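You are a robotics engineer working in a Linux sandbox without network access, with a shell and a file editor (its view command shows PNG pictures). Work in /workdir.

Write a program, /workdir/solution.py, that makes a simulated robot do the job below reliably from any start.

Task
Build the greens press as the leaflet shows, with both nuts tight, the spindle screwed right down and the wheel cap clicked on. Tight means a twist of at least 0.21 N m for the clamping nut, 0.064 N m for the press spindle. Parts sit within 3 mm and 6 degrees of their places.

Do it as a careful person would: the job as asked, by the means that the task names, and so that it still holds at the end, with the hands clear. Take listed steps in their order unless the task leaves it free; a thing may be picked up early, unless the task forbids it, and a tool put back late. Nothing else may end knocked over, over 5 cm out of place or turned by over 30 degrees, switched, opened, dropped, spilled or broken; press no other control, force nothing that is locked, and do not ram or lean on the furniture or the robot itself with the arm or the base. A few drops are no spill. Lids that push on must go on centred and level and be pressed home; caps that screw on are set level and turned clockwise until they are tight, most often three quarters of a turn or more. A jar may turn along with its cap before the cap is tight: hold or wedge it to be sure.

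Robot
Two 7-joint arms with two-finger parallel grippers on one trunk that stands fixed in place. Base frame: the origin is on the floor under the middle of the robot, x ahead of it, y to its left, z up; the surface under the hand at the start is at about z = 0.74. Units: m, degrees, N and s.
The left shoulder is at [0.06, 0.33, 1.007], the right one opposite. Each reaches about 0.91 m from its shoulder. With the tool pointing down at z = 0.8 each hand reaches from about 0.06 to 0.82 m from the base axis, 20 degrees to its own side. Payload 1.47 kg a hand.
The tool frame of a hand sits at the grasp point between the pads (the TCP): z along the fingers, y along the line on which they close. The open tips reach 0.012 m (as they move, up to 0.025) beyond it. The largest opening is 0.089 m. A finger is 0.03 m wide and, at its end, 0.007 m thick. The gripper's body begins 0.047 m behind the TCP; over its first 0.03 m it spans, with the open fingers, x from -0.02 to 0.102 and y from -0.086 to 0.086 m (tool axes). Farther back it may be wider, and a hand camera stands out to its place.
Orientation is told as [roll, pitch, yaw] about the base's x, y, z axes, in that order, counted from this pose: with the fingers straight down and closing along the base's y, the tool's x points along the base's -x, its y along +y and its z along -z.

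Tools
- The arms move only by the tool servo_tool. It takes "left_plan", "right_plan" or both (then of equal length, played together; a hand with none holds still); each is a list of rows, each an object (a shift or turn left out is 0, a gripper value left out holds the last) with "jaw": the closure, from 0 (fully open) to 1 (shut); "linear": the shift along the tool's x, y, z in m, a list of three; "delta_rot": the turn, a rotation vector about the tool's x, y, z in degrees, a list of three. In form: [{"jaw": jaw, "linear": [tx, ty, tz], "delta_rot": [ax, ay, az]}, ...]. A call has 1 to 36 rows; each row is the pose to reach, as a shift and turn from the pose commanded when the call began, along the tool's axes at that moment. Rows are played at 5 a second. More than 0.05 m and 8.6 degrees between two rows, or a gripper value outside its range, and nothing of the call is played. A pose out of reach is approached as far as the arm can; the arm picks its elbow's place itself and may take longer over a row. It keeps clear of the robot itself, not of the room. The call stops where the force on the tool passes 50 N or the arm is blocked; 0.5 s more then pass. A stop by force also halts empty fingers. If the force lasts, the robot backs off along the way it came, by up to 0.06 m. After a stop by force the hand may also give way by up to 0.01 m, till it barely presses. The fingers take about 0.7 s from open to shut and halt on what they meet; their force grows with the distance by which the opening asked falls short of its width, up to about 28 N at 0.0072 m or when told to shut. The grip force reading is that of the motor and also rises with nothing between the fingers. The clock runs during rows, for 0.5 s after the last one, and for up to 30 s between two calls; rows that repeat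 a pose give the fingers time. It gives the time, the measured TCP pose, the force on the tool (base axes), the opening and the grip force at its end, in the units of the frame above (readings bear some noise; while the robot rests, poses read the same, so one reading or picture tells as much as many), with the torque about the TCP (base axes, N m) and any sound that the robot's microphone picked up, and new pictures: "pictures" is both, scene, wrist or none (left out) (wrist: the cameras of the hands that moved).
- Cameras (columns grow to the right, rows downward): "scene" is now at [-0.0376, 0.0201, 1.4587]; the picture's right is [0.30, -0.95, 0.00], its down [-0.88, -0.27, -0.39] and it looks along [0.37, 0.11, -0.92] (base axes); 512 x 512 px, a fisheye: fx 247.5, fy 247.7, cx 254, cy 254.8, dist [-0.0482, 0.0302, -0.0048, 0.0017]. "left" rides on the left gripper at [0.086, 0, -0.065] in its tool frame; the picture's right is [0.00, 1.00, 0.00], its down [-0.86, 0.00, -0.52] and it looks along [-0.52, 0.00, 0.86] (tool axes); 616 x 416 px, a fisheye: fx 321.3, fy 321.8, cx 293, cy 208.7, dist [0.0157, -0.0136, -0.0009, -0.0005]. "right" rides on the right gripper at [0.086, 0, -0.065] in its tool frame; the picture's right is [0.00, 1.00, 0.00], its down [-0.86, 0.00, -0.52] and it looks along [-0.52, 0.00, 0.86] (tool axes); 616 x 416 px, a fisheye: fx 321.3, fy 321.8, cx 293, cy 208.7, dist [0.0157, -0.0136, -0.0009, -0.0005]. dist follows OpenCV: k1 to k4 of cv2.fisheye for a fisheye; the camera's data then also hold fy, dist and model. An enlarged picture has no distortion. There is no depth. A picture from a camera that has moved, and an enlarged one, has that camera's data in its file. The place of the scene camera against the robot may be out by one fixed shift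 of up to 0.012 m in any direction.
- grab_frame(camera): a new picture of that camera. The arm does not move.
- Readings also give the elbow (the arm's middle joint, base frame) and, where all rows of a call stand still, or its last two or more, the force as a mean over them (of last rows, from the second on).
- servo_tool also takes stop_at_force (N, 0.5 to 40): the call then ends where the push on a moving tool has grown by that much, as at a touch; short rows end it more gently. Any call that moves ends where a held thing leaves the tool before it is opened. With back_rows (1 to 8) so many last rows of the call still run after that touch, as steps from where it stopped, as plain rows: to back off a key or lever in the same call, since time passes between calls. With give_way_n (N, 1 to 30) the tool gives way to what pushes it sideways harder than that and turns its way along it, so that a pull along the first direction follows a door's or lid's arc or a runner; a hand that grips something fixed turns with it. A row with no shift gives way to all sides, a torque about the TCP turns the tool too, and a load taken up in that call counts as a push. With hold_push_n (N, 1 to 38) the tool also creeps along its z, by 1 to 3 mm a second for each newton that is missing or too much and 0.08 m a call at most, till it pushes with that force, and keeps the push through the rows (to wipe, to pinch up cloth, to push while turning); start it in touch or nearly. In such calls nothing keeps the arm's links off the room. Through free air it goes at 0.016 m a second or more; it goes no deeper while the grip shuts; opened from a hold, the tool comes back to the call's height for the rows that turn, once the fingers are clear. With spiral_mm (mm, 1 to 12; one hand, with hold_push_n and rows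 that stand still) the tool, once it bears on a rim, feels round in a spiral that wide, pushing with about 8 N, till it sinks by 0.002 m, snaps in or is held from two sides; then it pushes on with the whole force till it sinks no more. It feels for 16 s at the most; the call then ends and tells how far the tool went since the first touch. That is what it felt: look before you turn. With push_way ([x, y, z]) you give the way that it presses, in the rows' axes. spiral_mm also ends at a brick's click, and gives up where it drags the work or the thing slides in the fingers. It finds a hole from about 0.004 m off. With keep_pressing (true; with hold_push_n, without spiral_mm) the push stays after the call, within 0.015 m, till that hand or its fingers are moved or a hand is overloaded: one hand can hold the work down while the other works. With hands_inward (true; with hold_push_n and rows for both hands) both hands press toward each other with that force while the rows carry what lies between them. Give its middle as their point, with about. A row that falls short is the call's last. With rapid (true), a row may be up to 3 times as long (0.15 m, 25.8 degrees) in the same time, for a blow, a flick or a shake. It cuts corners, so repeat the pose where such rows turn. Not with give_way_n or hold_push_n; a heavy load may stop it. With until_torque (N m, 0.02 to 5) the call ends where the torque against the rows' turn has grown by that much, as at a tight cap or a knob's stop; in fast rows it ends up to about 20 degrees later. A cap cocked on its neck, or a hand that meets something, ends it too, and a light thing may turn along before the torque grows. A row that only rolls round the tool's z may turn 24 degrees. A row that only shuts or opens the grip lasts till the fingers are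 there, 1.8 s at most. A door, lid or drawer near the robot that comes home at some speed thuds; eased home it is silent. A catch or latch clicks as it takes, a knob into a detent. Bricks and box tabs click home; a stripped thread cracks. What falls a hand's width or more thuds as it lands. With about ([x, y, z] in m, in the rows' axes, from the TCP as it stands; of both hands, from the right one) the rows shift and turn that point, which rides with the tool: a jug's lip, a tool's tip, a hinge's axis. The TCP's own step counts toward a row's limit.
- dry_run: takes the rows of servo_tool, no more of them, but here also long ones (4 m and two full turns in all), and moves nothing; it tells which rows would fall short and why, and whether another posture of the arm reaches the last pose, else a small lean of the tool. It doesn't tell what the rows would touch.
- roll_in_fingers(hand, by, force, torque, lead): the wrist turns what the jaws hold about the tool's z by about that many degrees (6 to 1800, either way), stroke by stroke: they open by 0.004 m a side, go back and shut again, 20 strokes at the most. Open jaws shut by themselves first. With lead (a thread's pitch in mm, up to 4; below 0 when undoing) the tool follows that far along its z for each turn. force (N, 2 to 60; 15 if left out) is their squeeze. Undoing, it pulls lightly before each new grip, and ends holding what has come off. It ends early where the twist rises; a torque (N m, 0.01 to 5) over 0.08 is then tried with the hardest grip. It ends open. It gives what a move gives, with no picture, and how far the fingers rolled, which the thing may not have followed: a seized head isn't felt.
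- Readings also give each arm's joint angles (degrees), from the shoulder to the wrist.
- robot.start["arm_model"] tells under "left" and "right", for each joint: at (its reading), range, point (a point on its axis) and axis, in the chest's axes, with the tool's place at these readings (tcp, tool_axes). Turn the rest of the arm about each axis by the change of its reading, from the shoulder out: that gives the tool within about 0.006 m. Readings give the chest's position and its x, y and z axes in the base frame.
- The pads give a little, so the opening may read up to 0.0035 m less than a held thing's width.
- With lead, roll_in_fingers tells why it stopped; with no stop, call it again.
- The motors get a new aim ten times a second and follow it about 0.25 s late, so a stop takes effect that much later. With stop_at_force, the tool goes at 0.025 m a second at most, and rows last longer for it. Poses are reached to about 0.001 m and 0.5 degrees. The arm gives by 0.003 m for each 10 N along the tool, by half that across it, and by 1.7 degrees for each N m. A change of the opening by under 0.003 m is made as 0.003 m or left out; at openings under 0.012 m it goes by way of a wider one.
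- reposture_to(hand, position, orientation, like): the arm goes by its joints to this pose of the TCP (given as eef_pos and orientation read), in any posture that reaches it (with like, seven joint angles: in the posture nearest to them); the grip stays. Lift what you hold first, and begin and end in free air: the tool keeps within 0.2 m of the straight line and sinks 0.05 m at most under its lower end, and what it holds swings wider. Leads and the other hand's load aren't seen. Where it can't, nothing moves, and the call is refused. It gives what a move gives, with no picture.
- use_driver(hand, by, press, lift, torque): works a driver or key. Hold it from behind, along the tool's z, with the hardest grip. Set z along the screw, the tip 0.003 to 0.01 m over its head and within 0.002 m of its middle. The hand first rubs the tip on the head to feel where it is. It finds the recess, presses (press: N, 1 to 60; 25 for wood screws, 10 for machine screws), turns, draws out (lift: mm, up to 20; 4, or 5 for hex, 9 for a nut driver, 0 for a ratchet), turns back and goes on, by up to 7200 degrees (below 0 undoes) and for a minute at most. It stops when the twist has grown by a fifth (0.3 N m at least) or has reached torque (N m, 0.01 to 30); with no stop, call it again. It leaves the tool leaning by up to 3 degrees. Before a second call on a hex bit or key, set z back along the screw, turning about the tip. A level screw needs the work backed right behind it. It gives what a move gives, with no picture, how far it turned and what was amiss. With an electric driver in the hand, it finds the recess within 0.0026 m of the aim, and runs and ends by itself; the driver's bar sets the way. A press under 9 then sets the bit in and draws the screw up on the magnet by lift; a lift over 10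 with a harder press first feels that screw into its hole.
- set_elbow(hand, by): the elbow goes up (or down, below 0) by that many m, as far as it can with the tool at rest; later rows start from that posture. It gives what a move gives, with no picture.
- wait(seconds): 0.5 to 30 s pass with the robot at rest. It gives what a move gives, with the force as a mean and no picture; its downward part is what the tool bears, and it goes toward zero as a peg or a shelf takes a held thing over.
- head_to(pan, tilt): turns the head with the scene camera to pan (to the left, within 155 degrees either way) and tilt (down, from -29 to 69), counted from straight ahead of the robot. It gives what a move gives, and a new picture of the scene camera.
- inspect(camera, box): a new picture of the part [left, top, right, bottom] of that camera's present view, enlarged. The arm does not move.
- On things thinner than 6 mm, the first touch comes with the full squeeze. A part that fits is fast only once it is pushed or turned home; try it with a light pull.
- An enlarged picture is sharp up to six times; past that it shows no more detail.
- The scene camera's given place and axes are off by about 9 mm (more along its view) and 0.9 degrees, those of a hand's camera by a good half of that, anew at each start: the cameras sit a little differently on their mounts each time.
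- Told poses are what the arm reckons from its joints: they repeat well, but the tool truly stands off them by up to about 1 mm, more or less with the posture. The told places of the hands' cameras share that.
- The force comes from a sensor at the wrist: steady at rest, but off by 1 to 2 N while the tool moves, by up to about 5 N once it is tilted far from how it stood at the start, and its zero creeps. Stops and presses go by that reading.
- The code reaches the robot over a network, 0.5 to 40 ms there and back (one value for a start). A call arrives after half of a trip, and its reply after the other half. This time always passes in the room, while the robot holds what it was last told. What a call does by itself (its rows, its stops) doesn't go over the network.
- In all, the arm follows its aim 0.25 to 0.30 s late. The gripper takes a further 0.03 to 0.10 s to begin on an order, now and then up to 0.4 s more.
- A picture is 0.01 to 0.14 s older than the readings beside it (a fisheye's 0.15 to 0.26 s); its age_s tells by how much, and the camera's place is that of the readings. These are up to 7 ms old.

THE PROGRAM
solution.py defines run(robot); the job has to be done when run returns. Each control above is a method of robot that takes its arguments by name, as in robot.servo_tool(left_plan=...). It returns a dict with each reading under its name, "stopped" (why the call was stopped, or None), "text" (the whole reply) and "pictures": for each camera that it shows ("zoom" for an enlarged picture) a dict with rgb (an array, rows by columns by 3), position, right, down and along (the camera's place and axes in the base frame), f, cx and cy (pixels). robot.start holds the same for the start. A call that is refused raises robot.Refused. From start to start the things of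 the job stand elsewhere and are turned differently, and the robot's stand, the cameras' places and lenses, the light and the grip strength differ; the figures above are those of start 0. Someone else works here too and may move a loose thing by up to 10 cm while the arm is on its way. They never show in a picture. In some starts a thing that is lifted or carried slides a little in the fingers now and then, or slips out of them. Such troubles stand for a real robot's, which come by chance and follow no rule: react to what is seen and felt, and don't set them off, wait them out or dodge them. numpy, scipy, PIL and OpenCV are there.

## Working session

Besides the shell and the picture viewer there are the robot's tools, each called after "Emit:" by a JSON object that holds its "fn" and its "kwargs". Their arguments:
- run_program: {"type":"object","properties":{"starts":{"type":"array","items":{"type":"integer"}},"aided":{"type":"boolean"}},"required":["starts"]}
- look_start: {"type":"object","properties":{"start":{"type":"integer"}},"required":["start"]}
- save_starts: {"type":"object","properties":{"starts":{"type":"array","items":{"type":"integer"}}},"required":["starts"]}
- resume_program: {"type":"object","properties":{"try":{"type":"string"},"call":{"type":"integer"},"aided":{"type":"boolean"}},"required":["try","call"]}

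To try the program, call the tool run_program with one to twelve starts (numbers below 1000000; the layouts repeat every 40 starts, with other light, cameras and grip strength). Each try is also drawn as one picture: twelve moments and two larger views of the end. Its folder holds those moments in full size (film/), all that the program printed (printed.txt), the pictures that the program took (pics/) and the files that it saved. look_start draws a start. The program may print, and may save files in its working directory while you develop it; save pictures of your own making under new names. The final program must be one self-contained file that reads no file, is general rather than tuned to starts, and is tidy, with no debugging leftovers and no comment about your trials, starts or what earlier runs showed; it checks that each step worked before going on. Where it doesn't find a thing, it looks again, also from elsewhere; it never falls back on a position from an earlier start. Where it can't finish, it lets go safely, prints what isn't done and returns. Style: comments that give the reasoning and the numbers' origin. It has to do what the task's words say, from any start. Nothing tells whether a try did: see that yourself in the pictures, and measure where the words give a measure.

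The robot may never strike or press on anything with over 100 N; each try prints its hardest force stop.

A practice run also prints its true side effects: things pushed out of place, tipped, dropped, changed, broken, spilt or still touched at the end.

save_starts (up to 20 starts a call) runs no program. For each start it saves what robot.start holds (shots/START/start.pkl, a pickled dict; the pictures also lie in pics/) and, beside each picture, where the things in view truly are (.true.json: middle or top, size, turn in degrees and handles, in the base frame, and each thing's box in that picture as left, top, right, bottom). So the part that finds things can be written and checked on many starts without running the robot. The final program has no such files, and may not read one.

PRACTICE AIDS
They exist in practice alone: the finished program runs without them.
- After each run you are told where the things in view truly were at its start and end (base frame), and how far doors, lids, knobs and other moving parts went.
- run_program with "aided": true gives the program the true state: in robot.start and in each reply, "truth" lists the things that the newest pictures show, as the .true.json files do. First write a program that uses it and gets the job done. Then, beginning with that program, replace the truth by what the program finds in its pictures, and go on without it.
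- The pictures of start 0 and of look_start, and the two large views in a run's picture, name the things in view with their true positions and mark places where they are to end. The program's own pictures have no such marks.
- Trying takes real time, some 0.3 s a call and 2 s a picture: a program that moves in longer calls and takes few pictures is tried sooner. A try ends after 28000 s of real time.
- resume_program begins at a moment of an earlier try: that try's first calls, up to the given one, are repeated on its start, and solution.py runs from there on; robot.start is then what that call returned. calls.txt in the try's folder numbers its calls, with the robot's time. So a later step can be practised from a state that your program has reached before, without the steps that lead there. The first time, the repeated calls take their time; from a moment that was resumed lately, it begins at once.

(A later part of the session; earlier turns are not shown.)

```bash
cd /workdir; cat src/p1_geom.py src/p2_shapes.py
```

```text
from itertools import product

import cv2
import numpy as np
from scipy.ndimage import maximum_filter1d
from scipy.optimize import least_squares
from scipy.spatial.transform import Rotation

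MM = 0.001
TABLE = 0.74        # height of the table top, from the robot's description


# --------------------------------------------------------------------------
# Poses are 4 x 4 matrices in the base frame; angles are in degrees.
# --------------------------------------------------------------------------

def frame(position=(0, 0, 0), axes=np.eye(3)):
    pose = np.eye(4)
    pose[:3, :3], pose[:3, 3] = axes, position
    return pose


def turn(order, *angles):
    """Turns about the moving axes named in `order`, as a pose."""
    angles = angles if len(angles) > 1 else angles[0]
    return frame(axes=Rotation.from_euler(order, angles, degrees=True).as_matrix())


def shift(x=0.0, y=0.0, z=0.0):
    return frame((x, y, z))


def standing(x, y, z=TABLE, yaw=0.0):
    return shift(x, y, z) @ turn("Z", yaw)


def small(step):
    """The pose made of a shift (step[:3]) and a rotation vector (step[3:])."""
    return frame(step[:3], Rotation.from_rotvec(step[3:], degrees=True).as_matrix())


def as_step(pose):
    return np.r_[pose[:3, 3], Rotation.from_matrix(pose[:3, :3]).as_rotvec(degrees=True)]


def inverse(pose):
    return frame(-pose[:3, :3].T @ pose[:3, 3], pose[:3, :3].T)


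def carry(pose, points):
    return np.asarray(points, float) @ pose[:3, :3].T + pose[:3, 3]


def bearing(vector):
    return float(np.degrees(np.arctan2(vector[1], vector[0])))


def heading(angle):
    return np.array([np.cos(np.radians(angle)), np.sin(np.radians(angle)), 0.0])


def wrap(angle, period=360.0):
    return (angle + period / 2) % period - period / 2


def lean(pose):
    """How far the z axis of a pose is from upright."""
    return float(np.degrees(np.arccos(np.clip(pose[2, 2], -1, 1))))


def apart(a, b):
    """Distance between two poses, seen from above."""
    return float(np.linalg.norm(a[:2, 3] - b[:2, 3]))


# --------------------------------------------------------------------------
# Shapes. The same models serve to find a part in a picture and to keep the
# hand clear of it.
# --------------------------------------------------------------------------

class Solid:
    """A section swept along z. All sizes are given in mm.

    The section is a point (which gives round things), a box with the half
    sides `box`, or a six-lobed star. `profile` lists (z, growth): the section
    grows outward by that much at that height, which also makes chamfers.
    A solid that isn't `drawn` is only an obstacle; it may `slant` along x."""

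    def __init__(self, profile, box=None, lobes=0.0, at=(0, 0), hole=False, drawn=True, slant=0.0):
        self.z, self.grow = np.array(profile, float).T * MM
        self.box = None if box is None else np.array(box) * MM
        self.lobes, self.at = lobes * MM, np.array(at) * MM
        self.hole, self.drawn, self.slant = hole, drawn, slant

    def distance(self, points):
        """Roughly the distance of points from the surface; negative inside."""
        z = points[..., 2]
        x, y = points[..., 0] - self.at[0] - self.slant * z, points[..., 1] - self.at[1]
        if self.box is not None:
            side = np.maximum(np.abs(x) - self.box[0], np.abs(y) - self.box[1])
        else:
            side = np.hypot(x, y)
            if self.lobes:
                side = side - self.lobes * np.cos(6 * np.arctan2(y, x))
        side = np.maximum(side - np.interp(z, self.z, self.grow), self.z[0] - z)
        return side if self.hole else np.maximum(side, z - self.z[-1])      # holes are open above

    def scatter(self):
        """Random points in and about the solid, one in 8 cubic mm."""
        half = self.grow.max() + (np.full(2, self.lobes) if self.box is None else self.box)
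        low, high = np.r_[self.at - half, self.z[0]], np.r_[self.at + half, self.z[-1]]
        return np.random.default_rng(0).uniform(low, high, (int(np.prod(high - low) / 8e-9), 3))

    def curves(self, eye, spacing):
        """Its edges and its outline as seen from `eye`, as lines of points."""
        def line(a, b):
            return np.linspace(a, b, max(3, int(np.linalg.norm(np.subtract(b, a)) / spacing)))

        centre = np.r_[self.at, 0.0]
        signs = np.array([(1, 1), (-1, 1), (-1, -1), (1, -1), (1, 1)])
        rings = list(zip(self.z, self.grow))
        for z, grow in rings:
            if self.box is not None:
                corners = np.c_[signs * (self.box + grow), np.full(5, z)] + centre
                yield from (line(a, b) for a, b in zip(corners, corners[1:]))
            elif grow > 0:
                angle = np.linspace(0, 2 * np.pi, max(16, int(2 * np.pi * grow / spacing)))
                r = grow + self.lobes * np.cos(6 * angle)
                yield np.c_[r * np.cos(angle), r * np.sin(angle), np.full(len(r), z)] + centre
        to_eye = (eye - centre)[:2]
        for (z0, r0), (z1, r1) in zip(rings, rings[1:]):
            if z1 - z0 < 3 * MM or self.lobes or self.hole:
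                continue
            if self.box is not None:
                for sign in signs[:4]:
                    yield line(np.r_[sign * (self.box + r0), z0],
                               np.r_[sign * (self.box + r1), z1]) + centre
            elif np.linalg.norm(to_eye) > max(r0, r1):
                opening = np.degrees(np.arccos(r0 / np.linalg.norm(to_eye)))
                for sign in (-1, 1):
                    way = heading(bearing(to_eye) + sign * opening)
                    yield line(way * r0 + (0, 0, z0), way * r1 + (0, 0, z1)) + centre


class Shape:
    """A thing made of solids, with its origin in the middle of its underside.

    period: the turn about z after which it is the same again; 0 if it is round.
    rests: the poses, counted from the table top, in which it is laid out.
    pinches: the places where it may be gripped.
    falls, rescues: further poses in which it may land if it is dropped, and grips for those."""

    def __init__(self, name, colour, period, solids, rests=(np.eye(4),), pinches=(), falls=(), rescues=()):
        self.name, self.colour, self.period, self.solids = name, colour, period, solids
        self.rests, self.pinches, self.falls, self.rescues = rests, pinches, falls, rescues
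        full = [s for s in solids if not s.hole]
        self.height = max(s.z[-1] for s in full)
        self.radius = max(np.linalg.norm(np.abs(s.at) + s.box + s.grow.max()) if s.box is not None
                          else np.linalg.norm(s.at) + s.grow.max() + s.lobes for s in full)
        # Points inside it: they stand for its bulk, and a picture shows its colour there.
        cloud = np.vstack([s.scatter() for s in full if s.drawn])
        self.body = np.random.default_rng(0).permutation(cloud[self.distance(cloud) < 0])[:300]

    def yaws(self, pose, step):
        """Turns about the vertical that move its ends by `step`, until it looks the same again."""
        level = abs(pose[2, 2]) > 0.99
        size = self.radius if level else max(self.radius, self.height / 2)
        return np.arange(0, max(1, self.period) if level else 360, np.clip(np.degrees(step / size), 3, 20))

    def distance(self, points):
        result = np.inf
        for solid in self.solids:       # a hole cuts the solids listed before it
            own = solid.distance(points)
            result = np.maximum(result, -own) if solid.hole else np.minimum(result, own)
        return result

    def hides(self, points, eye):
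        """Which points (in the shape's frame) the shape hides from the eye."""
        rays = eye - points
        length = np.linalg.norm(rays, axis=1, keepdims=True)
        rays = rays / length
        # Only the stretch of each ray within the shape's bounding ball is walked.
        middle, ball = (0, 0, self.height / 2), np.hypot(self.radius, self.height / 2)
        nearest = np.sum((middle - points) * rays, axis=1, keepdims=True)
        half = np.sqrt(np.maximum(0, ball ** 2 + nearest ** 2 - np.sum(
            (middle - points) ** 2, axis=1, keepdims=True)))
        first, last = np.clip(nearest - half, 0, length), np.clip(nearest + half, 0, length)
        hidden = (last > first)[:, 0]
        if hidden.any():
            steps = (first + (last - first) * np.linspace(0.06, 1, 50) ** 2)[hidden]
            walked = points[hidden, None] + rays[hidden, None] * steps[..., None]
            hidden[hidden] = (self.distance(walked) < -0.08 * MM).any(axis=1)
        return hidden

    def edges(self, eye, spacing):
        """Points on the edges that the eye sees, and the edges' directions."""
        curves = [c for s in self.solids if s.drawn for c in s.curves(eye, spacing)]
        points = np.vstack([(c[1:] + c[:-1]) / 2 for c in curves])
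        ways = np.vstack([np.diff(c, axis=0) for c in curves])
        keep = (np.abs(self.distance(points)) < 0.3 * MM) & ~self.hides(points, eye)
        return points[keep], ways[keep] / np.linalg.norm(ways[keep], axis=1, keepdims=True)


def barrel(radius, z0, z1, chamfer=0.0, **more):
    """A cylinder whose upper edge is chamfered."""
    top = [(z1 - chamfer, radius), (z1, radius - chamfer)] if chamfer else [(z1, radius)]
    return Solid([(z0, radius)] + top, **more)


def brick(length, width, z0, z1, **more):
    return Solid([(z0, 0), (z1, 0)], box=(length / 2, width / 2), **more)


def bore(radius, z0, z1, chamfer=0.0, **more):
    """A round hole. It overshoots a little so that it leaves no skin."""
    return barrel(radius, z0 - 0.1, z1 + 0.1, -chamfer, hole=True, **more)


def slot(side, z0, z1):
    return brick(side, side, z0 - 0.1, z1 + 0.1, hole=True)


class Pinch:
    """A grip across `width` on the line through (x, y), closing along y. All in mm.

    The tips stay above the height `low`, and the part lies `bite` deep between the
    pads. This is told in the frame `base`, in which the hand comes from above.
    The grip can be repeated every `every` degrees round the part's axis."""

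    def __init__(self, width, low, bite, x=0, y=0, every=15, base=np.eye(4)):
        self.width, self.low, self.bite, self.at = width * MM, low * MM, bite * MM, (x * MM, y * MM)
        self.spins, self.base = range(0, 360, every), base


def lying(height, tip=90.0, middle=0.0):
    """A part tipped over by `tip` degrees; the point `middle` mm up its axis is `height` mm high."""
    return shift(z=height * MM) @ turn("Y", tip) @ shift(z=-middle * MM)


def squat(width, height, waist, every=15):
    """How a small part may land, on its head or its side, and the grips for that."""
    head, side = lying(height, 180), lying(width / 2, 90, waist)
    rescues = [Pinch(across, low, width / 2 - low, every=every, base=inverse(side) @ turn("Z", way))
               for way, across in ((0, width), (90, height), (180, width), (270, height))
               for low in (1.5, width / 2 - 6)]
    return {"falls": [head, side], "rescues": rescues + [Pinch(width, 1.5, 5, every=every, base=head)]}


# The sizes (mm) were measured in enlarged pictures of the parts.
ROD_X = 105
STAND = Shape("press stand", "metal", 180, [
    brick(260, 170, 0, 10),
    *[Solid([(10, 5), (160, 5), (161, 4), (180, 4), (181, 3)], at=(x, 0)) for x in (-ROD_X, ROD_X)],
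    *[Solid([(10, 5), (12, 5), (20, 0.5)], at=(x, y))
      for x in (-57.8, 57.8) for y in (-57.8, 57.8)]])
# A flat pad bridges a curved wall, so these 3 mm walls grip like 4.6 mm ones.
DISH = Shape("drip dish", "white", 0, [barrel(75, 0, 28), bore(72, 4, 28)],
             pinches=[Pinch(4.6, 7, 10, y=y) for y in (-72.7, 72.7)])
CUP = Shape("strainer cup", "metal", 0, [barrel(68, 0, 60), bore(65, 4, 60)],
            pinches=[Pinch(4.8, 30, 12, y=y) for y in (-65.6, 65.6)])
TRIVET = Shape("cross trivet", "black", 90, [brick(137.6, 11.5, 0, 11.8), brick(11.5, 137.6, 0, 11.8)],
               pinches=[Pinch(12, 1.5, 5, x=x, every=90) for x in (-26, 26)])
PLATE = Shape("press plate", "white", 0, [barrel(62, 0, 6.3), barrel(12, 6.3, 74.6)],
              pinches=[Pinch(24, 46, 12)])
SLEEVE = Shape("long sleeve", "black", 0, [barrel(11, 0, 110, 0.6), bore(5.4, 0, 110, 0.9)],
               rests=[shift(z=8 * MM)], falls=[lying(11, 90, 55)],
               pinches=[Pinch(22, 76, 12), Pinch(22, 62, 6), Pinch(22, 62, 3)])
BEAM = Shape("cross beam", "green", 180, [
    brick(250, 39.9, 0.3, 11.9), slot(25.2, 0.3, 11.9),
    *[bore(5.85, 0.3, 11.9, at=(x, 0)) for x in (-ROD_X, ROD_X)]],
             pinches=[Pinch(40, 1.5, 5, x=x, every=180) for x in (0, -50, 50)])
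SPACER = Shape("short spacer", "white", 0, [barrel(11, 0, 16), bore(6, 0, 16)],
               pinches=[Pinch(22, 2, 7)], falls=[lying(11, 90, 8)], rescues=squat(22, 16, 8)["rescues"])
BUSH = Shape("square bush", "brass", 90, [brick(24, 24, 0, 10), brick(36, 36, 10, 26), bore(7, 0, 26)],
             pinches=[Pinch(36, 12, 7, every=90)], **squat(36, 26, 18, every=90))
WASHER = Shape("thick washer", "brass", 0, [barrel(13, 0, 8.2, 0.5), bore(4.7, 0, 8.2, 0.5)],
               pinches=[Pinch(26, 1.5, 3)])
NUT = Shape("clamping nut", "red", 60,
            [barrel(9, 0, 5), barrel(15.6, 5, 17, 0.8, lobes=1.25), bore(4.3, 0, 17)],
            pinches=[Pinch(29.6, 3, 7, every=60)], **squat(31.5, 17, 11))
# How the spindle's square is turned matters only once the wheel has to go on it.
SHAFT = [barrel(6.9, 0, 52), barrel(15.5, 52, 67, 0.8), barrel(4, 85, 94, 1)]
SPINDLE = Shape("press spindle", "metal", 0, SHAFT + [barrel(7, 67, 85, drawn=False)],
                rests=[lying(15.7, 80, 52), np.eye(4)],
                pinches=[Pinch(31.5, 54, 9), Pinch(31.5, 44, 11), Pinch(31.5, 44, 6),
                         Pinch(15, 9.5, 4, base=shift(z=59.5 * MM) @ turn("X", 90))])
SQUARED_SPINDLE = Shape("press spindle", "metal", 90, SHAFT + [brick(11.8, 11.8, 67, 85)])
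WHEEL = Shape("hand wheel", "red", 90,
              [barrel(50, 0.9, 10.6), bore(39, 0, 10.6), brick(80, 7.8, 2, 8.9), brick(7.8, 80, 2, 8.9),
               barrel(15, 0.9, 18), slot(13.1, 0, 18)],
              pinches=[Pinch(24, 11, 3, every=90)],     # in line with the spokes the hub grips as 24 mm
              falls=[lying(18, 180), lying(50, 90, 6)],
              rescues=[Pinch(14, 2, 10, y=y, every=90, base=lying(18, 180) @ turn("Z", 45)) for y in (-43, 43)])
CAP = Shape("wheel cap", "black", 0, [Solid([(0, 12), (12.4, 12), (15, 0)])],
            pinches=[Pinch(24, 2.5, 4.5)], **squat(24, 15, 7))
BLOCK = Shape("spindle block", "wood", 90, [brick(56, 56, 0, 40), bore(7.9, 4, 40)])
# The part of the rack that one sleeve stands on.
PEG = Shape("rack peg", "wood", 0, [barrel(32, 0, 8), barrel(4, 8, 48)])
# An A3 page that leans back by 30 degrees, away from the robot. Of its base only the front is seen.
LEAFLET = Shape("leaflet", "metal", 180,
                [brick(40, 420, 0, 3), brick(192, 418, 0, 3, at=(77, 0), drawn=False),
                 brick(60, 418, 3, 260, at=(11, 0), drawn=False, slant=0.577)],
                rests=[turn("Z", -90)])


class Thing:
    def __init__(self, shape, pose):
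        self.shape, self.pose = shape, pose

    def middle(self):
        return carry(self.pose, (0, 0, self.shape.height / 2))

    def points(self):
        return carry(self.pose, self.shape.body)

    def foot(self):
        """The point under its middle, at the height of its underside."""
        return np.r_[self.middle()[:2], self.points()[:, 2].min()]

    def hides(self, points, eye):
        back = inverse(self.pose)
        return self.shape.hides(carry(back, points), carry(back, eye))

    def likely_turns(self, most):
        """The turns about the vertical that are worth trying in a search."""
        upright_and_round = self.shape.period == 0 and abs(self.pose[2, 2]) > 0.99
        return (0,) if upright_and_round else np.linspace(-most, most, 1 + 2 * int(np.ceil(most / 4)))

    def overlaps(self, other, share=0.1):
        """Whether the other one takes up this share of its room."""
        inside = other.shape.distance(carry(inverse(other.pose) @ self.pose, self.shape.body))
        return (inside < 0.5 * MM).mean() > share


def clearance(balls, things):
    """The smallest gap between balls (x, y, z, radius) and the table or these things."""
    gap = (balls[:, 2] - balls[:, 3]).min() - TABLE
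    for thing in things:
        bound = np.hypot(thing.shape.radius, thing.shape.height / 2)
        near = balls[np.linalg.norm(balls[:, :3] - thing.middle(), axis=1) - balls[:, 3] < bound + gap]
        if len(near):
            gap = min(gap, (thing.shape.distance(carry(inverse(thing.pose), near[:, :3])) - near[:, 3]).min())
    return gap


def hand_balls(opening):
    """Balls (x, y, z, radius) that fill the hand, in the tool's frame; sizes from pictures of it.

    The fingers are true to size. The rest is some 5 mm stouter than it is."""
    face, tip = opening / 2 / MM, tip_length(opening) / MM
    finger = ([(x, face + 3.5, tip - 3.5, 3.5) for x in (-11.5, -5.7, 0, 5.7, 11.5)]
              + [(x, face + 6.5, tip - z, 6.5) for x in (-8.5, 0, 8.5) for z in (13, 22, 31, 40)]
              + [(x, face + y, tip - z, 9) for x in (-9, 9)
                 for y, z in ((9, 50), (18, 52), (28, 58), (37, 66), (32, 78))]
              + [(0, 32, -72, 25), (0, 24, -100, 35), (0, 14, -140, 45)])
    rest = [(0, 0, -72, 25), (0, 0, -185, 48), (0, 0, -240, 58), (0, 50, -160, 28), (-42, 0, -85, 22),
            (-42, 0, -108, 22), (94, 0, -78, 29), (65, 0, -100, 22), (40, 0, -120, 22)]
    return np.vstack([finger, np.multiply(finger, (1, -1, 1, 1)), rest]) * MM


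def tip_length(opening):
    """How far the fingertips reach beyond the TCP; they swing on 55 mm links."""
    return float(np.sqrt(0.055 ** 2 - (opening / 2 - 0.009) ** 2) - 0.0305)


def carry_balls(pose, balls):
    return np.c_[carry(pose, balls[:, :3]), balls[:, 3]]
```

```bash
cd /workdir; cat src/p3_vision.py
```

```text
# --------------------------------------------------------------------------
# Pictures, and fitting shapes to the edges in them
# --------------------------------------------------------------------------

# Bounds on (warmth, greenness, lightness): log ratios of the colour channels, counted from
# those of the blue table, which takes out the camera's colour cast and exposure.
COLOURS = {"table": ((-0.2, -0.07, -9), (0.13, 0.07, 9)),
           "white": ((0.22, -0.08, -0.15), (0.55, 0.08, 9)),
           "black": ((0.13, -0.08, -9), (0.55, 0.08, -0.3)),
           "metal": ((0.13, -0.08, -9), (0.55, 0.08, 9)),
           "green": ((-0.2, 0.12, -9), (0.4, 9, 9)),
           "red": ((0.55, -9, -9), (9, -0.17, 9)),
           "brass": ((0.5, 0.07, -9), (9, 9, 9)),
           "wood": ((0.58, -0.1, -9), (1.25, 0.1, 9))}
BITS = {name: np.uint8(1 << number) for number, name in enumerate(COLOURS)}


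class View:
    """A picture with its camera. `hand` holds the balls of the hand that is in it."""

    def __init__(self, picture, fix=np.eye(4), hand=()):
        axes = np.array([picture["right"], picture["down"], picture["along"]], float).T
        self.told = frame(picture["position"], Rotation.from_matrix(axes).as_matrix())
        self.focal = np.array([picture["f"], picture.get("fy", picture["f"])])
        self.centre = np.array([picture["cx"], picture["cy"]])
        self.fisheye = picture.get("dist")
        self.rgb = np.asarray(picture["rgb"])
        # On a log scale an edge between two dark faces counts like one between bright ones.
        self.tone = cv2.GaussianBlur(np.log(self.rgb.astype(np.float32) + 30), (0, 0), 0.8)
        self.hidden_by = []     # things that may stand in the way
        self.hand = hand
        self.correct(fix)

    def correct(self, fix):
        """Go from the camera's told pose to its true one, and blank out the fingers."""
        self.pose = self.told @ fix
        self.open = np.zeros(self.rgb.shape[:2], np.uint8)
        self.open[3:-3, 3:-3] = 1
        for *centre, radius in self.hand:
            local = carry(inverse(self.pose), centre)
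            if local[2] > 0.5 * np.linalg.norm(local) > radius:
                ring = local + (radius + MM) * np.array([heading(a) for a in range(0, 360, 30)])
                cv2.fillConvexPoly(self.open, self.lens(ring).astype(np.int32), 0)

    def hues(self):
        red, green, blue = cv2.split(np.log(cv2.GaussianBlur(self.rgb.astype(np.float32), (0, 0), 0.7) + 12))
        return np.dstack([red - blue, green - (red + blue) / 2, (red + green + blue) / 3])

    def table_hue(self):
        """In a wide view, the table is the bluest large thing in sight."""
        hues = self.hues()
        return np.median(hues[hues[..., 0] < np.percentile(hues[..., 0], 8) + 0.08], axis=0)

    def colours(self, table_hue):
        """A map of the picture with a bit set for each colour that a pixel may have."""
        hues = self.hues() - table_hue
        return sum(np.all((hues > low) & (hues < high), axis=2) * BITS[name]
                   for name, (low, high) in COLOURS.items())

    def bend(self, angle):
        return 1 + sum(k * angle ** (2 * i + 2) for i, k in enumerate(self.fisheye))

    def lens(self, local):
        """Pixels of points given in the camera's frame."""
        if self.fisheye is None:
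            flat = local[..., :2] / np.maximum(local[..., 2:], 1e-6)
        else:
            off = np.linalg.norm(local[..., :2], axis=-1, keepdims=True) + 1e-12
            angle = np.arctan2(off, local[..., 2:])
            flat = local[..., :2] / off * angle * self.bend(np.minimum(angle, 1.3))
        return flat * self.focal + self.centre

    def pixels(self, points):
        return self.lens(carry(inverse(self.pose), points))

    def on_level(self, pixels, z):
        """Where the rays through these pixels meet the height z."""
        flat = (np.asarray(pixels, float) - self.centre) / self.focal
        ahead = np.ones(flat.shape[:-1] + (1,))
        if self.fisheye is not None:
            angle = bent = np.linalg.norm(flat, axis=-1, keepdims=True) + 1e-12
            for _ in range(6):
                angle = bent / self.bend(angle)
            flat, ahead = flat / bent * np.sin(angle), np.cos(angle)
        rays = np.concatenate([flat, ahead], axis=-1) @ self.pose[:3, :3].T
        return self.pose[:3, 3] + rays * (z - self.pose[2, 3]) / np.minimum(rays[..., 2:], -1e-3)

    def shows(self, pixels):
        """Whether these pixels lie in the picture and clear of the fingers."""
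        if not pixels.size:
            return np.zeros(pixels.shape[:-1], bool)
        grid = pixels.reshape(len(pixels), -1, 2).astype(np.float32)
        return cv2.remap(self.open, grid, None, cv2.INTER_NEAREST).reshape(pixels.shape[:-1]) > 0

    def sees(self, points):
        """Whether these points are in the picture, with no other thing in front of them."""
        seen = self.shows(self.pixels(points))
        for other in self.hidden_by:
            seen[seen] = ~other.hides(points[seen], self.pose[:3, 3])
        return seen

    def scale(self, point):
        """Pixels per metre at this point."""
        return self.focal[0] / np.linalg.norm(point - self.pose[:3, 3])

    def edges(self, shape, pose):
        """The edge points of a shape (in its frame) that this picture should show."""
        spacing = np.clip(shape.radius / 18, 0.8 * MM, 4 * MM)
        points, ways = shape.edges(carry(inverse(pose), self.pose[:3, 3]), spacing)
        keep = self.sees(carry(pose, points))
        return points[keep], ways[keep]

    def outline(self, local_pose, points, ways):
        """Pixels and unit normals of edge points, for a pose in the camera's frame."""
        pixels = self.lens(carry(local_pose, points))
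        along = self.lens(carry(local_pose, points + ways * 0.1 * MM)) - pixels
        along /= np.linalg.norm(along, axis=1, keepdims=True) + 1e-12
        return pixels, along[:, ::-1] * (1, -1)

    def nearest_edges(self, pixels, normals, reach):
        """Offset (px) along each normal to the likeliest edge, and how clear that edge is."""
        offsets = np.arange(-int(reach) - 3, int(reach) + 4)
        profile = 0
        for aside in (-1.5, 0, 1.5):        # three lines side by side average the grain away
            start = pixels + aside * normals[:, ::-1] * (1, -1)
            grid = (start[:, None] + offsets[:, None] * normals[:, None]).astype(np.float32)
            profile = profile + cv2.remap(self.tone, grid, None, cv2.INTER_LINEAR,
                                          borderMode=cv2.BORDER_REPLICATE) / 3
        slope = np.linalg.norm(profile[:, 2:] - profile[:, :-2], axis=2) / 2
        before, here, after = slope[:, :-2], slope[:, 1:-1], slope[:, 2:]
        peak = (here >= before) & (here > after) & (here > 0.012)
        where = offsets[2:-2] + 0.5 * (after - before) / np.maximum(2 * here - before - after, 1e-6)
        clear = peak * here ** 2 / (here ** 2 + 0.035 ** 2)
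        best = np.argmax(clear * np.exp(-2 * (where * peak / reach) ** 2), axis=1)
        rows = np.arange(len(pixels))
        return (where * peak)[rows, best], clear[rows, best]

    def edge_field(self, blur):
        """Edge direction at each pixel as a doubled angle, weighted by clearness and spread."""
        gx = cv2.Sobel(self.tone, -1, 1, 0, scale=1 / 8)
        gy = cv2.Sobel(self.tone, -1, 0, 1, scale=1 / 8)
        xx, yy, xy = (gx * gx).sum(2), (gy * gy).sum(2), (gx * gy).sum(2)
        field = np.dstack([xx - yy, 2 * xy]) / (xx + yy + 0.05 ** 2)[..., None]
        return cv2.GaussianBlur(field, (0, 0), blur)


def search(views, shape, guess, span, yaws=(0,)):
    """The best pose on a grid of level shifts (up to `span`) and turns about the vertical."""
    step = max(span / 10, 0.5 * MM)
    line = np.arange(-span, span + step / 2, step)
    shifts = np.stack(np.meshgrid(line, line, [0.0]), axis=-1).reshape(-1, 3)
    middle = Thing(shape, guess).middle()
    poses = [shift(*middle) @ turn("Z", yaw) @ shift(*-middle) @ guess for yaw in yaws]
    scores = np.zeros((len(poses), len(shifts))) - 1e-3 * np.linalg.norm(shifts, axis=1)
    for view in views:
        field = view.edge_field(max(1.0, 0.7 * step * view.scale(guess[:3, 3])))
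        for score, pose in zip(scores, poses):
            points, ways = view.edges(shape, pose)
            if len(points) >= 10:
                _, normals = view.outline(inverse(view.pose) @ pose, points, ways)
                doubled = np.c_[normals[:, 0] ** 2 - normals[:, 1] ** 2, 2 * normals.prod(axis=1)]
                grid = view.pixels(carry(pose, points) + shifts[:, None]).astype(np.float32)
                score += (cv2.remap(field, grid, None, cv2.INTER_LINEAR) * doubled).sum(2).mean(1)
    best_pose, best_shift = np.unravel_index(scores.argmax(), scores.shape)
    return shift(*shifts[best_shift]) @ poses[best_pose]


def adjust(sightings, sigma, reach):
    """Robust least squares on the distances between model edges and picture edges.

    A sighting is (view, shape, place); place(x) gives the shape's pose in that
    camera's frame for the unknowns x, which are expected within `sigma` of 0.
    Edges are first sought within `reach` (m), then ever closer.
    Returns x and the share of the model's edges that the pictures confirm."""
    sigma = np.asarray(sigma, float)
    free, x = np.flatnonzero(sigma), np.zeros(len(sigma))
    support = 0.0
    for stage in np.geomspace(reach, 0.4 * MM, 4):
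        samples = [view.edges(shape, view.pose @ place(x)) for view, shape, place in sightings]
        for _ in range(3):
            rows, misses, hits = [np.diag(1 / sigma[free])], [-x[free] / sigma[free]], []
            for (view, _, place), (points, ways) in zip(sightings, samples):
                if len(points) < 10:
                    continue
                pose = place(x)
                scale = view.focal[0] / np.linalg.norm(carry(pose, points.mean(0)))
                window = max(2.0, stage * scale)
                pixels, normals = view.outline(pose, points, ways)
                offset, clear = view.nearest_edges(pixels, normals, window)
                hits.append((clear > 0.2) & (np.abs(offset) < max(1.2, 0.35 * MM * scale)))
                # Errors along an edge go together: a picture counts as 16 points, each good
                # to a third of the window.
                weight = (np.sqrt(clear * 16 / len(points)) * 3 / window) / (1 + (2 * offset / window) ** 2)
                slopes = []
                for i in free:
                    step = np.eye(len(x))[i] * sigma[i] * 1e-3
                    moved = view.lens(carry(place(x + step), points)) - pixels
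                    slopes.append((moved * normals).sum(1) / step[i])
                rows.append(np.array(slopes).T * weight[:, None])
                misses.append(offset * weight)
            x[free] += np.linalg.lstsq(np.vstack(rows), np.concatenate(misses), rcond=None)[0]
            support = float(np.concatenate(hits).mean()) if hits else 0.0
    return x, support


def fit(views, shape, guess, sigma, reach=2 * MM, pivot=None):
    """Refine a pose. `sigma` tells how far it may shift along and turn about the axes of `pivot`."""
    if pivot is None:
        pivot = frame(carry(guess, (0, 0, shape.height / 2)))

    def moved(x):
        return pivot @ small(x) @ inverse(pivot) @ guess

    x, support = adjust([(v, shape, lambda x, v=v: inverse(v.pose) @ moved(x)) for v in views],
                        sigma, reach)
    return moved(x), support


def identify(views, shape, foot, table_hue):
    """The pose of a part that has landed in some way near this point, or None if it isn't there."""
    colours = [view.colours(table_hue) & BITS[shape.colour] > 0 for view in views]

    def resting(axes, point):
        pose = frame(axes=axes[:3, :3])
        return shift(*point - Thing(shape, pose).foot()) @ pose

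    def judge(pose, support):
        """A pose that accounts for more edges wins: a part may show all that another way up would."""
        edges, own = 0, [np.zeros(1)]
        for view, colour in zip(views, colours):
            edges += len(view.edges(shape, pose)[0])
            points = carry(pose, shape.body)
            column, row = view.pixels(points[view.sees(points)]).astype(int).T
            own.append(colour[row, column])
        own = np.concatenate(own).mean()
        return edges * (support - 0.4) * own, support > 0.5 and own > 0.4, support, pose

    def attempt(guess, span, yaws):
        guess = search(views, shape, guess, span, yaws)
        return judge(*fit(views, shape, guess, [0.004, 0.004, 0.006, 6, 6, 5], span / 5))

    def best(results, count):
        return sorted(results, key=lambda result: -result[0])[:count]

    # First as if it lay level, there or on a flat part; then leaning every way.
    results = best([attempt(resting(rest, foot + (0, 0, lift)), 0.03, shape.yaws(rest, 5 * MM))
                    for rest in (*shape.rests, *shape.falls) for lift in (0, 11 * MM)], 2)
    if results[0][2] < 0.8:
        results += [attempt(resting(small(np.r_[0, 0, 0, heading(way) * tilt]) @ pose,
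                                    np.r_[Thing(shape, pose).middle()[:2], foot[2]]), 0.015, (-4, 0, 4))
                    for *_, pose in results for tilt in (10, 22) for way in range(0, 360, 60)]
    _, sure, _, pose = best(results, 1)[0]
    if not sure:
        return None
    # What lies nearly in one of its resting poses, or nearly on the table, does so exactly.
    for rest in (*shape.rests, *shape.falls):
        if abs(lean(pose) - lean(rest)) < 2.5:
            middle, up = Thing(shape, pose).middle(), pose[:3, 2]
            righting = small(np.r_[0, 0, 0, heading(bearing(up) + 90) * (lean(rest) - lean(pose))])
            pose = shift(*middle) @ righting @ shift(*-middle) @ pose
            break
    height = Thing(shape, pose).foot()[2] - TABLE
    return shift(z=-height + 0.2 * MM) @ pose if height < 2.5 * MM else pose


def edge_turn(views, shape, pose):
    """By how much the straight, level edges of a square thing are turned against this pose.

    On a small square the edges' directions tell that far better than their places do."""
    turns = []
    for view in views:
        points, ways = view.edges(shape, pose)
        points = carry(pose, points[np.abs(ways[:, :2]).max(axis=1) > 0.9999])
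        pixels = view.pixels(points)
        field = view.edge_field(0.4 * MM * view.scale(points.mean(0)))
        across, up = cv2.remap(field, pixels[None].astype(np.float32), None, cv2.INTER_LINEAR)[0].T
        normal = np.arctan2(up, across) / 2
        along = view.on_level(pixels + np.c_[-np.sin(normal), np.cos(normal)], points[:, 2:]) - points
        turns += [wrap(bearing(way) - bearing(pose[:3, 0]), 90) for way in along[np.hypot(across, up) > 0.15]]
    return float(np.median([angle for angle in turns if abs(angle) < 15] or [0]))


def calibrate(views, thing, span):
    """The correction of a hand camera's pose, from views of one thing lying on the table.

    Seen from several sides, the thing seems to stand in several places; the
    correction is the one that makes them agree. It is sought within `span`.
    Also returns the thing's pose and whether the views bear the result out."""
    shape, seen, supports = thing.shape, [], []
    for view in views:
        # Most of the error lies along the view, where it changes the apparent size.
        guesses = [search([view], shape, shift(z=dz) @ thing.pose, 2.5 * span, thing.likely_turns(3))
                   for dz in np.linspace(-span, span, 5)]
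        pose, support = max((fit([view], shape, guess, [0.005] * 3 + [0.5, 0.5, 3]) for guess in guesses),
                            key=lambda result: result[1])
        seen.append(inverse(view.pose) @ pose)
        supports.append(support)

    # The camera's correction, about 5 mm and half a degree by the robot's description,
    # then the thing's shift and turn on the table.
    sigma = np.array([0.006, 0.006, 0.01, 0.5, 0.5, 0.5, 0.02, 0.02, 0, 0, 0, 3])

    def misses(x):      # in units of what one picture and the arm's own reckoning are good to
        return np.array([as_step(inverse(view.pose @ small(x[:6]) @ local) @ thing.pose @ small(x[6:]))
                         for view, local in zip(views, seen)]) / [0.0004, 0.0004, 0.0004, 1, 1, 0.2]

    x = sigma * least_squares(lambda u: np.r_[misses(u * sigma).ravel(), u], np.zeros(12), loss="soft_l1").x
    agreed = min(supports) > 0.6 and np.abs(misses(x)).max() < 5
    return small(x[:6]), thing.pose @ small(x[6:]), agreed
```

```bash
cd /workdir; cat src/p4_find.py
```

```text
# --------------------------------------------------------------------------
# Finding things anywhere on the table: first by colour, then by their edges
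# --------------------------------------------------------------------------

class Survey:
    """Views of the table, laid over a grid of cells and layers above it."""

    CELL, LAYER = 2.5 * MM, 8 * MM
    AREA = ((0.1, 1.05), (-0.55, 0.95))     # a little more than the hands reach, in x and y
    # Where a dropped part may lie: on the table, on a flat part, on the press plate, on a fitted beam.
    PERCHES = (0, 10 * MM, 36 * MM, 132 * MM, 160 * MM)

    def __init__(self, views):
        self.views, self.colours = views, [view.colours(view.table_hue()) for view in views]
        self.layers, self.maps = {}, {}
        self.grid = np.stack(np.meshgrid(*[np.arange(*span, self.CELL) for span in self.AREA],
                                         indexing="ij"), axis=-1)
        # The table top is the convex hull of the larger patches of its colour.
        blue = sum(((seen & BITS["table"] > 0) - 0.5) * weight for seen, weight in self.layer(0)) > 0
        blue = cv2.morphologyEx(blue.astype(np.uint8), cv2.MORPH_OPEN, np.ones((9, 9)))
        self.table = np.zeros_like(blue)
        if blue.any():
            cv2.fillConvexPoly(self.table, cv2.convexHull(cv2.findNonZero(blue)), 1)
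        # How far each cell is from the table's edge; negative outside.
        self.inland = self.CELL * (cv2.distanceTransform(self.table, cv2.DIST_L2, 3)
                                   - cv2.distanceTransform(1 - self.table, cv2.DIST_L2, 3))

    def layer(self, number):
        """For each view, the colours seen through a layer's cells and how much they count (0 to 255)."""
        if number not in self.layers:
            points = np.insert(self.grid, 2, TABLE + (number + 0.5) * self.LAYER, axis=2).astype(np.float32)
            self.layers[number] = []
            for view, colours in zip(self.views, self.colours):
                pixels, rays = view.pixels(points).astype(np.float32), view.pose[:3, 3] - points
                # Steep views count most, since little is hidden from them.
                steep = (rays[..., 2] / np.linalg.norm(rays, axis=2)) ** 6
                weight = (255 * steep * (steep > 0.02) * view.shows(pixels)).astype(np.uint8)
                self.layers[number].append((cv2.remap(colours, pixels, None, cv2.INTER_NEAREST), weight))
        return self.layers[number]

    def evidence(self, colour, number):
        """Three maps: that a cell is filled with this colour, that it is free, and that it is unlike it.

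        One view that sees the table or a wooden holder through a cell proves it free.
        Beyond the table's edge the grey floor tells little either way."""
        if (colour, number) not in self.maps:
            filled, total, free = np.zeros((3, *self.table.shape), np.float32)
            for seen, weight in self.layer(number):
                own, ground = seen & BITS[colour] > 0, seen & (BITS["table"] | BITS["wood"]) > 0
                filled, total = filled + own * weight, total + weight
                free = np.maximum(free, (weight > 0) * ~own * np.float32(0.4 + 0.6 * ground))
            self.maps[colour, number] = (filled / (total + 0.3) * np.float32(0.7 + 0.3 * self.table),
                                         np.where(self.table, free, np.float32(0.8)), np.ceil(free))
        return self.maps[colour, number]

    def average(self, colour, kind, points):
        """The mean evidence at these points, with their origin put on each cell in turn."""
        return sum(np.roll(self.evidence(colour, int(max(0, z) / self.LAYER))[kind],
                           (-round(x / self.CELL), -round(y / self.CELL)), axis=(0, 1))
                   for x, y, z in points) / len(points)

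    def room(self, things, height=2 * MM):
        """A map of how far each cell is from these things at a height above the table, up to 0.1 m."""
        room = np.full(self.table.shape, 0.1)
        for thing in things:
            near = np.abs(self.grid - thing.middle()[:2]).max(axis=2) < thing.shape.radius + 0.1
            points = np.insert(self.grid[near], 2, TABLE + height, axis=1)
            room[near] = np.minimum(room[near], thing.shape.distance(carry(inverse(thing.pose), points)))
        return room

    def matches(self, shape, rest, height, allowed, count, least):
        """The allowed places at this height where the shape's colour fills it and ends round it."""
        bulk = carry(rest, shape.body)
        # The border: points a little outside the shape, as seen from above.
        ways = np.random.default_rng(0).uniform(0, 360, len(bulk))
        border = bulk + (5 * MM + shape.radius / 8) * np.array([heading(way) for way in ways])
        plumb = border[:, None] * (1, 1, 0) + np.linspace((0, 0, MM), (0, 0, bulk[:, 2].max()), 30)
        gaps = shape.distance(carry(inverse(rest), plumb)).min(axis=1)
        border = border[gaps > 0.6 * gaps.max()][:32]

        yaws = shape.yaws(rest, 9 * MM)
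        poses = [standing(0, 0, height, yaw) for yaw in yaws]
        # Squaring the border's share tells a whole thing from the rim of a larger one.
        scores = np.array([self.average(shape.colour, 0, carry(pose, bulk[:32])) * allowed
                           * self.average(shape.colour, 2 if height else 1, carry(pose, border)) ** 2
                           for pose in poses])
        size = np.linalg.norm(bulk[:, :2], axis=1).max()
        for _ in range(count):
            k, i, j = np.unravel_index(scores.argmax(), scores.shape)
            if scores[k, i, j] < least:
                break
            yield scores[k, i, j], Thing(shape, shift(*self.grid[i, j], TABLE) @ poses[k] @ rest)
            near = np.linalg.norm(self.grid - self.grid[i, j], axis=2) < max(0.02, size / 2)
            # A long thing may lie the other way round, so that stays open.
            alike = (np.abs(wrap(yaws - yaws[k])) < 95) | (abs(rest[2, 2]) > 0.99)
            scores[alike[:, None, None] & near] = 0

    def within(self, points, distance):
        """A map of the cells this close to any of these points."""
        return np.any([np.linalg.norm(self.grid - point[:2], axis=2) < distance for point in points], axis=0)

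    def detect(self, shape, known, area, strayed=False, hints=()):
        """Likely things of this shape in an area, besides the known ones, as (score, thing); best first.

        A part that has strayed may lie any way up, and on top of others. `hints` are poses to try."""
        self.maps = {key: maps for key, maps in self.maps.items() if key[0] == shape.colour}    # saves memory
        # Parts may overhang the table. Only the wooden block shares its place with another thing.
        area, solid = area & (self.inland > -0.01), [other for other in known if other.shape is not BLOCK]
        leads = [(0.9, Thing(shape, pose)) for pose in hints]
        if shape is SPINDLE:
            leads += [(0.9, Thing(shape, other.pose)) for other in known if other.shape is BLOCK]
        # The floor and the wall beside the table are grey and white, which makes for false leads.
        count = 14 if shape.radius < 0.02 else 5
        for height in self.PERCHES if strayed else (0,):
            allowed = area & (self.room(solid, height + (5 if strayed else 2) * MM) > 0)
            if height:
                allowed &= self.room(known, height - 7 * MM) < 0
            for rest in (*shape.rests, *shape.falls * strayed) if allowed.any() else ():
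                leads += self.matches(shape, rest, height, allowed, 3 if height else count, 0.1 if strayed else 0.2)
        results = []
        for colour, thing in leads:
            body = thing.points()
            views = sorted(self.views, key=lambda v: v.scale(thing.middle())
                           * v.shows(v.pixels(body)).mean())[-2:]
            for view in views:
                view.hidden_by = known
            span = 6 * MM + max(shape.radius, shape.height * np.sin(np.radians(lean(thing.pose)))) / 8
            thing.pose, support = fit(
                views, shape, search(views, shape, thing.pose, span, thing.likely_turns(8)),
                [0.005, 0.005, 0.004 * strayed, 3 * strayed, 3 * strayed, 4], span / 3)
            # What is mostly hidden behind the leaflet may match by chance.
            hidden = sum(other.hides(body, views[-1].pose[:3, 3]).mean()
                         for other in known if other.shape is LEAFLET)
            results.append((colour * support * (1 - hidden), thing))
        found = []
        for score, thing in sorted(results, key=lambda result: -result[0]):
            if not any(thing.overlaps(other, 0.35 if strayed else 0.1) for other in known + [t for _, t in found]):
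                found.append((score, thing))
        return found
```

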